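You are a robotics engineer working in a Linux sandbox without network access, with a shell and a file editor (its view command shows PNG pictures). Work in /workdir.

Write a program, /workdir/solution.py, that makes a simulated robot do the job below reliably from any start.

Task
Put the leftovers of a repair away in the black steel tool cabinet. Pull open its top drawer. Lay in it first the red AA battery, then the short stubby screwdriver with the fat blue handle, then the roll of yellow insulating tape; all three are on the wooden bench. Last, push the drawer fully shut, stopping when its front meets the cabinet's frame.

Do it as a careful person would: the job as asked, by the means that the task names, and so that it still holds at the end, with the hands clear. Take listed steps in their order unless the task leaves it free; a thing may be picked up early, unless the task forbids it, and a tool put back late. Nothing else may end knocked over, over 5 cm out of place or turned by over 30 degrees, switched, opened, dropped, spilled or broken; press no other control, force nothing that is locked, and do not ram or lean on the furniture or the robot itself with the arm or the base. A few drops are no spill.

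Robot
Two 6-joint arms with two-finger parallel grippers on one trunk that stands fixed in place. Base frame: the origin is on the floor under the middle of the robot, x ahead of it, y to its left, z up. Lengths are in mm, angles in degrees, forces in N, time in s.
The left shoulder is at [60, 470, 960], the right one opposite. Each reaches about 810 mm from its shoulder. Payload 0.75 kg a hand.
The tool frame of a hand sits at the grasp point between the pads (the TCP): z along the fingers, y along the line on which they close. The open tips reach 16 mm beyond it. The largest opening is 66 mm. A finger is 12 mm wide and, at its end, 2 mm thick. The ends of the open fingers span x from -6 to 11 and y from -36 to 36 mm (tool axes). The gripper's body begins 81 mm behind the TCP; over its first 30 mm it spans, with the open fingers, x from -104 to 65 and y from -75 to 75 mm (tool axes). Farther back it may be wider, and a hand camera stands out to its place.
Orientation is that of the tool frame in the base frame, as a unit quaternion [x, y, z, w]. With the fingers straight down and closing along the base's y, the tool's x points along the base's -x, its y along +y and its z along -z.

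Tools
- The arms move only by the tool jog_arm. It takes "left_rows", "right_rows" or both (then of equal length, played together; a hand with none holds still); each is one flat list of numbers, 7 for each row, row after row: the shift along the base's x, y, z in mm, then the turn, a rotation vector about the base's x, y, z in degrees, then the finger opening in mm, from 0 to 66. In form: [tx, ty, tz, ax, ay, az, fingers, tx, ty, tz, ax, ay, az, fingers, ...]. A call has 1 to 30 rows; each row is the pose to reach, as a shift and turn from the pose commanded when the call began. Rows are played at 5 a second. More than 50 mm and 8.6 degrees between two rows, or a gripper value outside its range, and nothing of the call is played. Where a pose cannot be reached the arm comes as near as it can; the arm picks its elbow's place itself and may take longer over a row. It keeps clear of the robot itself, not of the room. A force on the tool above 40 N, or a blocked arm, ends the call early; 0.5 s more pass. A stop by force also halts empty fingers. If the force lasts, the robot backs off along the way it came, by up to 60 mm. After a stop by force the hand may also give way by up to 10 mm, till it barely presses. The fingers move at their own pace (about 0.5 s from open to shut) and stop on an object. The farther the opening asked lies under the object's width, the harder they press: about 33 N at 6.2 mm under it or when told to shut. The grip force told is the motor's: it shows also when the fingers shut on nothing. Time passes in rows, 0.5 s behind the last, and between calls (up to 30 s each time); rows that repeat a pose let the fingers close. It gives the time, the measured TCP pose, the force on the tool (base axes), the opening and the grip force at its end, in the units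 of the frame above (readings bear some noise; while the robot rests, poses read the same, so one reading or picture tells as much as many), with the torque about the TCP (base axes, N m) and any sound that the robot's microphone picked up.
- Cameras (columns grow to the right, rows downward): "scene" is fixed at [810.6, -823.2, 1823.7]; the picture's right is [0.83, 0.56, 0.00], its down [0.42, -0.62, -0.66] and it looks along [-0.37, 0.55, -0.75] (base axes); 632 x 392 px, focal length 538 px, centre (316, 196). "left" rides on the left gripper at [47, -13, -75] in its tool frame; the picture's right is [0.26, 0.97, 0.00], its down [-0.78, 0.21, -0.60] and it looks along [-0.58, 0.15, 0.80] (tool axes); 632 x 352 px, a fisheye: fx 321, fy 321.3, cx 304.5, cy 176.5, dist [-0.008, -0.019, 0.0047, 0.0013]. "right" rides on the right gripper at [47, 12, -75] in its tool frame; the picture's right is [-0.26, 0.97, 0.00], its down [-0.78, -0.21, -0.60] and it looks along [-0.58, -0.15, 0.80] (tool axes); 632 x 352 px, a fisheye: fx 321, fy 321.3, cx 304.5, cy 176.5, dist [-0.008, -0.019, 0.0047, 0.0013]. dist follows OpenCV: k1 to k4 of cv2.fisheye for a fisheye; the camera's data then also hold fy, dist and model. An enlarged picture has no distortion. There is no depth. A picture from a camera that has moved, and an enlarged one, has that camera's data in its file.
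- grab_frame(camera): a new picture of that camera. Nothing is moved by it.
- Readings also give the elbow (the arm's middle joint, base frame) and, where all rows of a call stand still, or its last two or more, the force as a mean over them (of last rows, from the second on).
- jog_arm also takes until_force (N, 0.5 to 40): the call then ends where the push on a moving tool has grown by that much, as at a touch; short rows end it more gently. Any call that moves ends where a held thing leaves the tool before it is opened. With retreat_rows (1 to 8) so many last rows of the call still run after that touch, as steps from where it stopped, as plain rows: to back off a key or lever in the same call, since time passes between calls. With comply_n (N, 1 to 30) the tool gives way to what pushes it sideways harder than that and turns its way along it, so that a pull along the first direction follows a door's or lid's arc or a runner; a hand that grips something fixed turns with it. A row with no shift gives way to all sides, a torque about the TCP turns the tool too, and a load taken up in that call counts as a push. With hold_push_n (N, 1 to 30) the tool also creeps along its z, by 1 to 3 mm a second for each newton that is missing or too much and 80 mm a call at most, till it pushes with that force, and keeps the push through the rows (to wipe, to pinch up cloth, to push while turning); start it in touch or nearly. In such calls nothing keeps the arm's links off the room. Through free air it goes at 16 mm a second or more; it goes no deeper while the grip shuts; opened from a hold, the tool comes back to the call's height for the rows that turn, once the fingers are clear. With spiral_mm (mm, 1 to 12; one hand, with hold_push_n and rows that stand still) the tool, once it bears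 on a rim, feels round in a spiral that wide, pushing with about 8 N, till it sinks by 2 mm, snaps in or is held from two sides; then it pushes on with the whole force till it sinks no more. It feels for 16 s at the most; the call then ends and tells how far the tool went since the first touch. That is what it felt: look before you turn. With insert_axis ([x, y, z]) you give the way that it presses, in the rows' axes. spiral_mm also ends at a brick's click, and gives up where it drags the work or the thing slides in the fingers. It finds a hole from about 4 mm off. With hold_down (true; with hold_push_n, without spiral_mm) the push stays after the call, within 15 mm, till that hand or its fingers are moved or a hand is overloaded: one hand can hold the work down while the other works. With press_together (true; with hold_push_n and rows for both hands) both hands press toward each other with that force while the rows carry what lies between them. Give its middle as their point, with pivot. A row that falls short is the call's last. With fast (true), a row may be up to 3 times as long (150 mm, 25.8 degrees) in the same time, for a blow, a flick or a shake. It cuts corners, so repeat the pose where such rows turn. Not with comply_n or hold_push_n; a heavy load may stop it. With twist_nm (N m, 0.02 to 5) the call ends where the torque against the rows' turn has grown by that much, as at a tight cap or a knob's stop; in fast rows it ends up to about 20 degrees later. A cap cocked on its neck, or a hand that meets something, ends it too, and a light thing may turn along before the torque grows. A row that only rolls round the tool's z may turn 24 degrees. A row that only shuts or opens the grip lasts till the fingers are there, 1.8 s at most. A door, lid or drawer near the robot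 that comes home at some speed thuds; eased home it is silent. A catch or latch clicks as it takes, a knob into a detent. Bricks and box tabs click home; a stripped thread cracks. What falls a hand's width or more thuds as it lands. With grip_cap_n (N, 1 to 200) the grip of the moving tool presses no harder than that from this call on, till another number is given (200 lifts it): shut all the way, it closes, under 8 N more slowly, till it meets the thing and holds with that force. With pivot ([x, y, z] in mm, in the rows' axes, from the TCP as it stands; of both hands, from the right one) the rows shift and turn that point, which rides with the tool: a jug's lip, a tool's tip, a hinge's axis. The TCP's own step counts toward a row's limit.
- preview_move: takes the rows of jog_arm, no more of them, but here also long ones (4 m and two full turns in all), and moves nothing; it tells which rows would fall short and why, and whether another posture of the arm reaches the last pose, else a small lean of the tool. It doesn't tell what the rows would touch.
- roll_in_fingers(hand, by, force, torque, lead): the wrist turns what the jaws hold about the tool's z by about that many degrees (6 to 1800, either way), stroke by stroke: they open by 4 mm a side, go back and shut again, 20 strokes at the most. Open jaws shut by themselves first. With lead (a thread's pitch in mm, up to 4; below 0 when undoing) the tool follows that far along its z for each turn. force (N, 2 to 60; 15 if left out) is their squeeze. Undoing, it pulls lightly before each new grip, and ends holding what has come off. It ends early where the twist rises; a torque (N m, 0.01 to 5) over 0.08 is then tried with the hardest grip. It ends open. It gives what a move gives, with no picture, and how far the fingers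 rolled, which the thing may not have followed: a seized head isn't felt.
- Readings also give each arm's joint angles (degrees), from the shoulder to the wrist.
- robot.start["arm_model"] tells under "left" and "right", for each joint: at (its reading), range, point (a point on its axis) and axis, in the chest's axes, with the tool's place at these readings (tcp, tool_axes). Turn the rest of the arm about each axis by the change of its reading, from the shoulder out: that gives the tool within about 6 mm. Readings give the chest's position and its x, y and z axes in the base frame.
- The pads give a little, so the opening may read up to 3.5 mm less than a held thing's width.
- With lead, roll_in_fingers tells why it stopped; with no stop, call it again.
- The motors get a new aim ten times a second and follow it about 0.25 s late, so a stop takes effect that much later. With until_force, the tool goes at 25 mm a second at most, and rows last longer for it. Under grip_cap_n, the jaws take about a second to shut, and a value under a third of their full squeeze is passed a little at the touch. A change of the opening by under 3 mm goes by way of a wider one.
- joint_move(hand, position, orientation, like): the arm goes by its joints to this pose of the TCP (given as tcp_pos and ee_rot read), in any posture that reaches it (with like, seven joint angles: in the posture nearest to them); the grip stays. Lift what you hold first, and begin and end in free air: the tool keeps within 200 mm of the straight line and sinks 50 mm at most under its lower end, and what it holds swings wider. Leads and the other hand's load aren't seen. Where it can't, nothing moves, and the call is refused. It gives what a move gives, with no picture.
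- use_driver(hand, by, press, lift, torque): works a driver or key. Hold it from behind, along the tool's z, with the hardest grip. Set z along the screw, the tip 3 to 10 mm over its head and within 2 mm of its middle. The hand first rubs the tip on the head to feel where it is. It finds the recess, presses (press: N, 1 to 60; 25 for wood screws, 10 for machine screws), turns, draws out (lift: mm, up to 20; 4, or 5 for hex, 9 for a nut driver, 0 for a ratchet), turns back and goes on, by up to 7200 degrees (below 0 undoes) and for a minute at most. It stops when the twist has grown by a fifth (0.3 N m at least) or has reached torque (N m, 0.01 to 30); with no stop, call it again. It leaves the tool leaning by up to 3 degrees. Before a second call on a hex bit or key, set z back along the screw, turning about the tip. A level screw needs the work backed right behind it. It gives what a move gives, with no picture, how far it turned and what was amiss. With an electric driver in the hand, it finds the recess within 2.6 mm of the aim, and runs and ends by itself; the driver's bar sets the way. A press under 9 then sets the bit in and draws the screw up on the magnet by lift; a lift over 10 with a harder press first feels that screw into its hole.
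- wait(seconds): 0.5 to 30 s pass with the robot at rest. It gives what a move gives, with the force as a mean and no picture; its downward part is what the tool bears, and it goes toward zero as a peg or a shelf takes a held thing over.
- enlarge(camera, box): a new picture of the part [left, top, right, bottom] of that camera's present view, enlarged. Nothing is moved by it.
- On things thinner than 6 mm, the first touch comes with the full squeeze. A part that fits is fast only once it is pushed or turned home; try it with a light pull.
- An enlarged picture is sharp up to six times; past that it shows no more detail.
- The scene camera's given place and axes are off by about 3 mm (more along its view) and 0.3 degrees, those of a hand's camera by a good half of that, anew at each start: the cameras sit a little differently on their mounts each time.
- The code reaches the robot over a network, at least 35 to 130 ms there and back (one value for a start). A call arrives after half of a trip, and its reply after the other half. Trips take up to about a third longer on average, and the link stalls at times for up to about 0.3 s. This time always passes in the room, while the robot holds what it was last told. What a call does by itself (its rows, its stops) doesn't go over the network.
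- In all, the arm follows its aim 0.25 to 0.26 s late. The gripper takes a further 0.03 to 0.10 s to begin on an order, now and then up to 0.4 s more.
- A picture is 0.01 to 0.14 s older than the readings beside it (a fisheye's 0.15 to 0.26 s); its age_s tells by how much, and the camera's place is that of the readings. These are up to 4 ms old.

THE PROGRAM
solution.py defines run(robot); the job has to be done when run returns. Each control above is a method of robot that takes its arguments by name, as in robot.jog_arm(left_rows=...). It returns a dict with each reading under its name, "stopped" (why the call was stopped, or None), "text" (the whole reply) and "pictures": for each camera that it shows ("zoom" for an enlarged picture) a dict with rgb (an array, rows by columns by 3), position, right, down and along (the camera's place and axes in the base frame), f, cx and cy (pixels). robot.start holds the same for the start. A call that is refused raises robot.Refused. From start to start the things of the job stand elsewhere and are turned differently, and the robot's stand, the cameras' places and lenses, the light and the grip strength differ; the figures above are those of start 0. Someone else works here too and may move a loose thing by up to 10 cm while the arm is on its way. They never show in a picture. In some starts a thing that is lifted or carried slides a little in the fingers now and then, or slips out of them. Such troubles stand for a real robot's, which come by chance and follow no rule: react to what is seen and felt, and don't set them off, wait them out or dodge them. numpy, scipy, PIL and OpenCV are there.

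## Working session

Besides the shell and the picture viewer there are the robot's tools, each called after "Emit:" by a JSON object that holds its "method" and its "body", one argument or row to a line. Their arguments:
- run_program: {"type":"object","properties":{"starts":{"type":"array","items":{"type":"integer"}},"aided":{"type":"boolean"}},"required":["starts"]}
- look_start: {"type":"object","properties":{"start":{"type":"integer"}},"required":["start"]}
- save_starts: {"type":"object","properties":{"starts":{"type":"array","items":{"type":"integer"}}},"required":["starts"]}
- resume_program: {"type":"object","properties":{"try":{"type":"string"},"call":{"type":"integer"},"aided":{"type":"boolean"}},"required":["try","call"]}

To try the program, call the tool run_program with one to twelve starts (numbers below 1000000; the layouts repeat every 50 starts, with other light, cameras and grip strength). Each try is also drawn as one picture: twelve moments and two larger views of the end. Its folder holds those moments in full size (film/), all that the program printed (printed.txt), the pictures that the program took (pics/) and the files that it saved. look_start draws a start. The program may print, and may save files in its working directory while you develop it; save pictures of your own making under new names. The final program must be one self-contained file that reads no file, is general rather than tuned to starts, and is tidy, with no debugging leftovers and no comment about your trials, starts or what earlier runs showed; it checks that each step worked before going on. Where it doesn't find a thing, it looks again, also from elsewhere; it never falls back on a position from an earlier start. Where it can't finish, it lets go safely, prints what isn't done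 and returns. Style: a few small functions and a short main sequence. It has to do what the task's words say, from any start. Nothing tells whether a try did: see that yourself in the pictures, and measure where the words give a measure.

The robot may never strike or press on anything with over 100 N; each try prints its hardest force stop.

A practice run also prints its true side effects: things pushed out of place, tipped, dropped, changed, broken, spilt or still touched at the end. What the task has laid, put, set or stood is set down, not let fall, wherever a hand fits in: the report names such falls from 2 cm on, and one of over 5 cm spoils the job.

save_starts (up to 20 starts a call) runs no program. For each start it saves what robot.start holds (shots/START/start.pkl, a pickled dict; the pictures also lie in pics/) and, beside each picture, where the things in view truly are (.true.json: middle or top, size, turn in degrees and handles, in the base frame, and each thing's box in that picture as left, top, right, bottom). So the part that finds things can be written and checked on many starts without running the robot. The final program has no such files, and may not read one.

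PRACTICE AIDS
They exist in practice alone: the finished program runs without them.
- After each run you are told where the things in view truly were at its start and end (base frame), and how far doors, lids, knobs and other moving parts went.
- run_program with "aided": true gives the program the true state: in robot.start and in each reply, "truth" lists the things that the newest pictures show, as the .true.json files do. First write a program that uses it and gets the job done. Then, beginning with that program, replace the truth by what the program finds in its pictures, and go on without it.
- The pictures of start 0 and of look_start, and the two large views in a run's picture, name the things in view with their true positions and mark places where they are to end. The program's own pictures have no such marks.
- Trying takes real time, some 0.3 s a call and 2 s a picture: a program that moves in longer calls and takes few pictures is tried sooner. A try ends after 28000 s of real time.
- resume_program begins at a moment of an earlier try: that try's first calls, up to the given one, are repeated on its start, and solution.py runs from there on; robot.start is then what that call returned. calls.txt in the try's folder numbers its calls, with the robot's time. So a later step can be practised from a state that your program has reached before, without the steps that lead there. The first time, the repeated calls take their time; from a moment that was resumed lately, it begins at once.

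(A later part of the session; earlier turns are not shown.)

View /workdir/tmp/m.png

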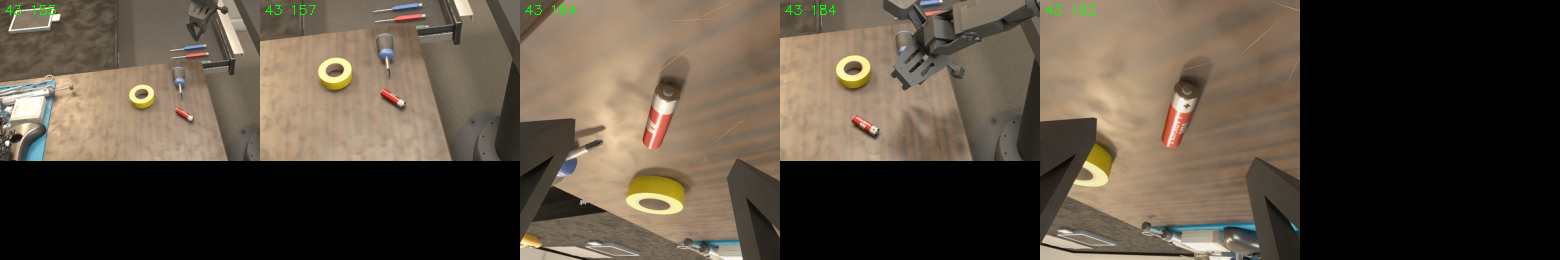

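View /workdir/runs/031_start48/film.png

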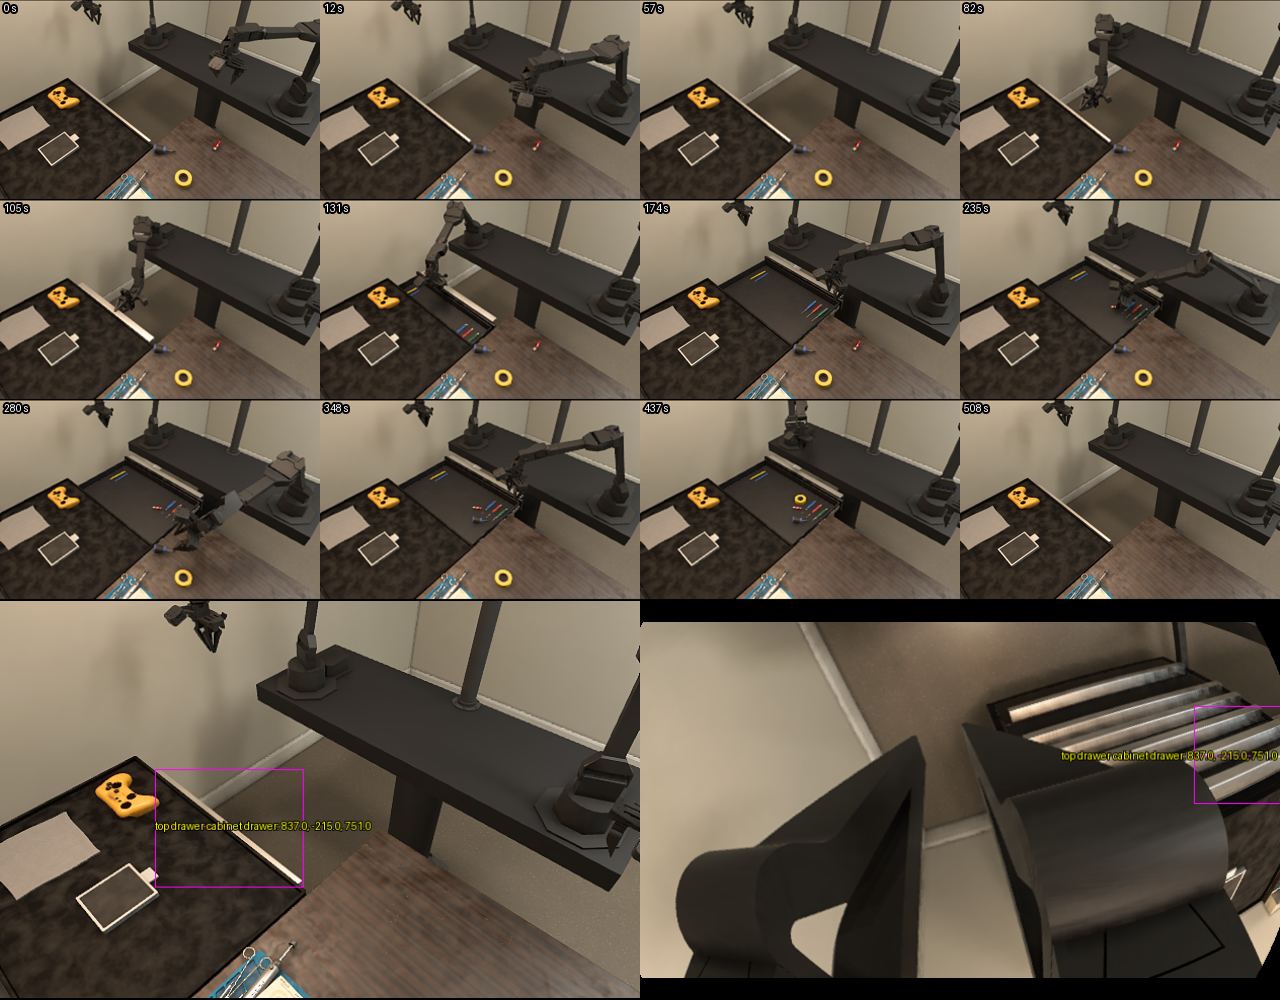

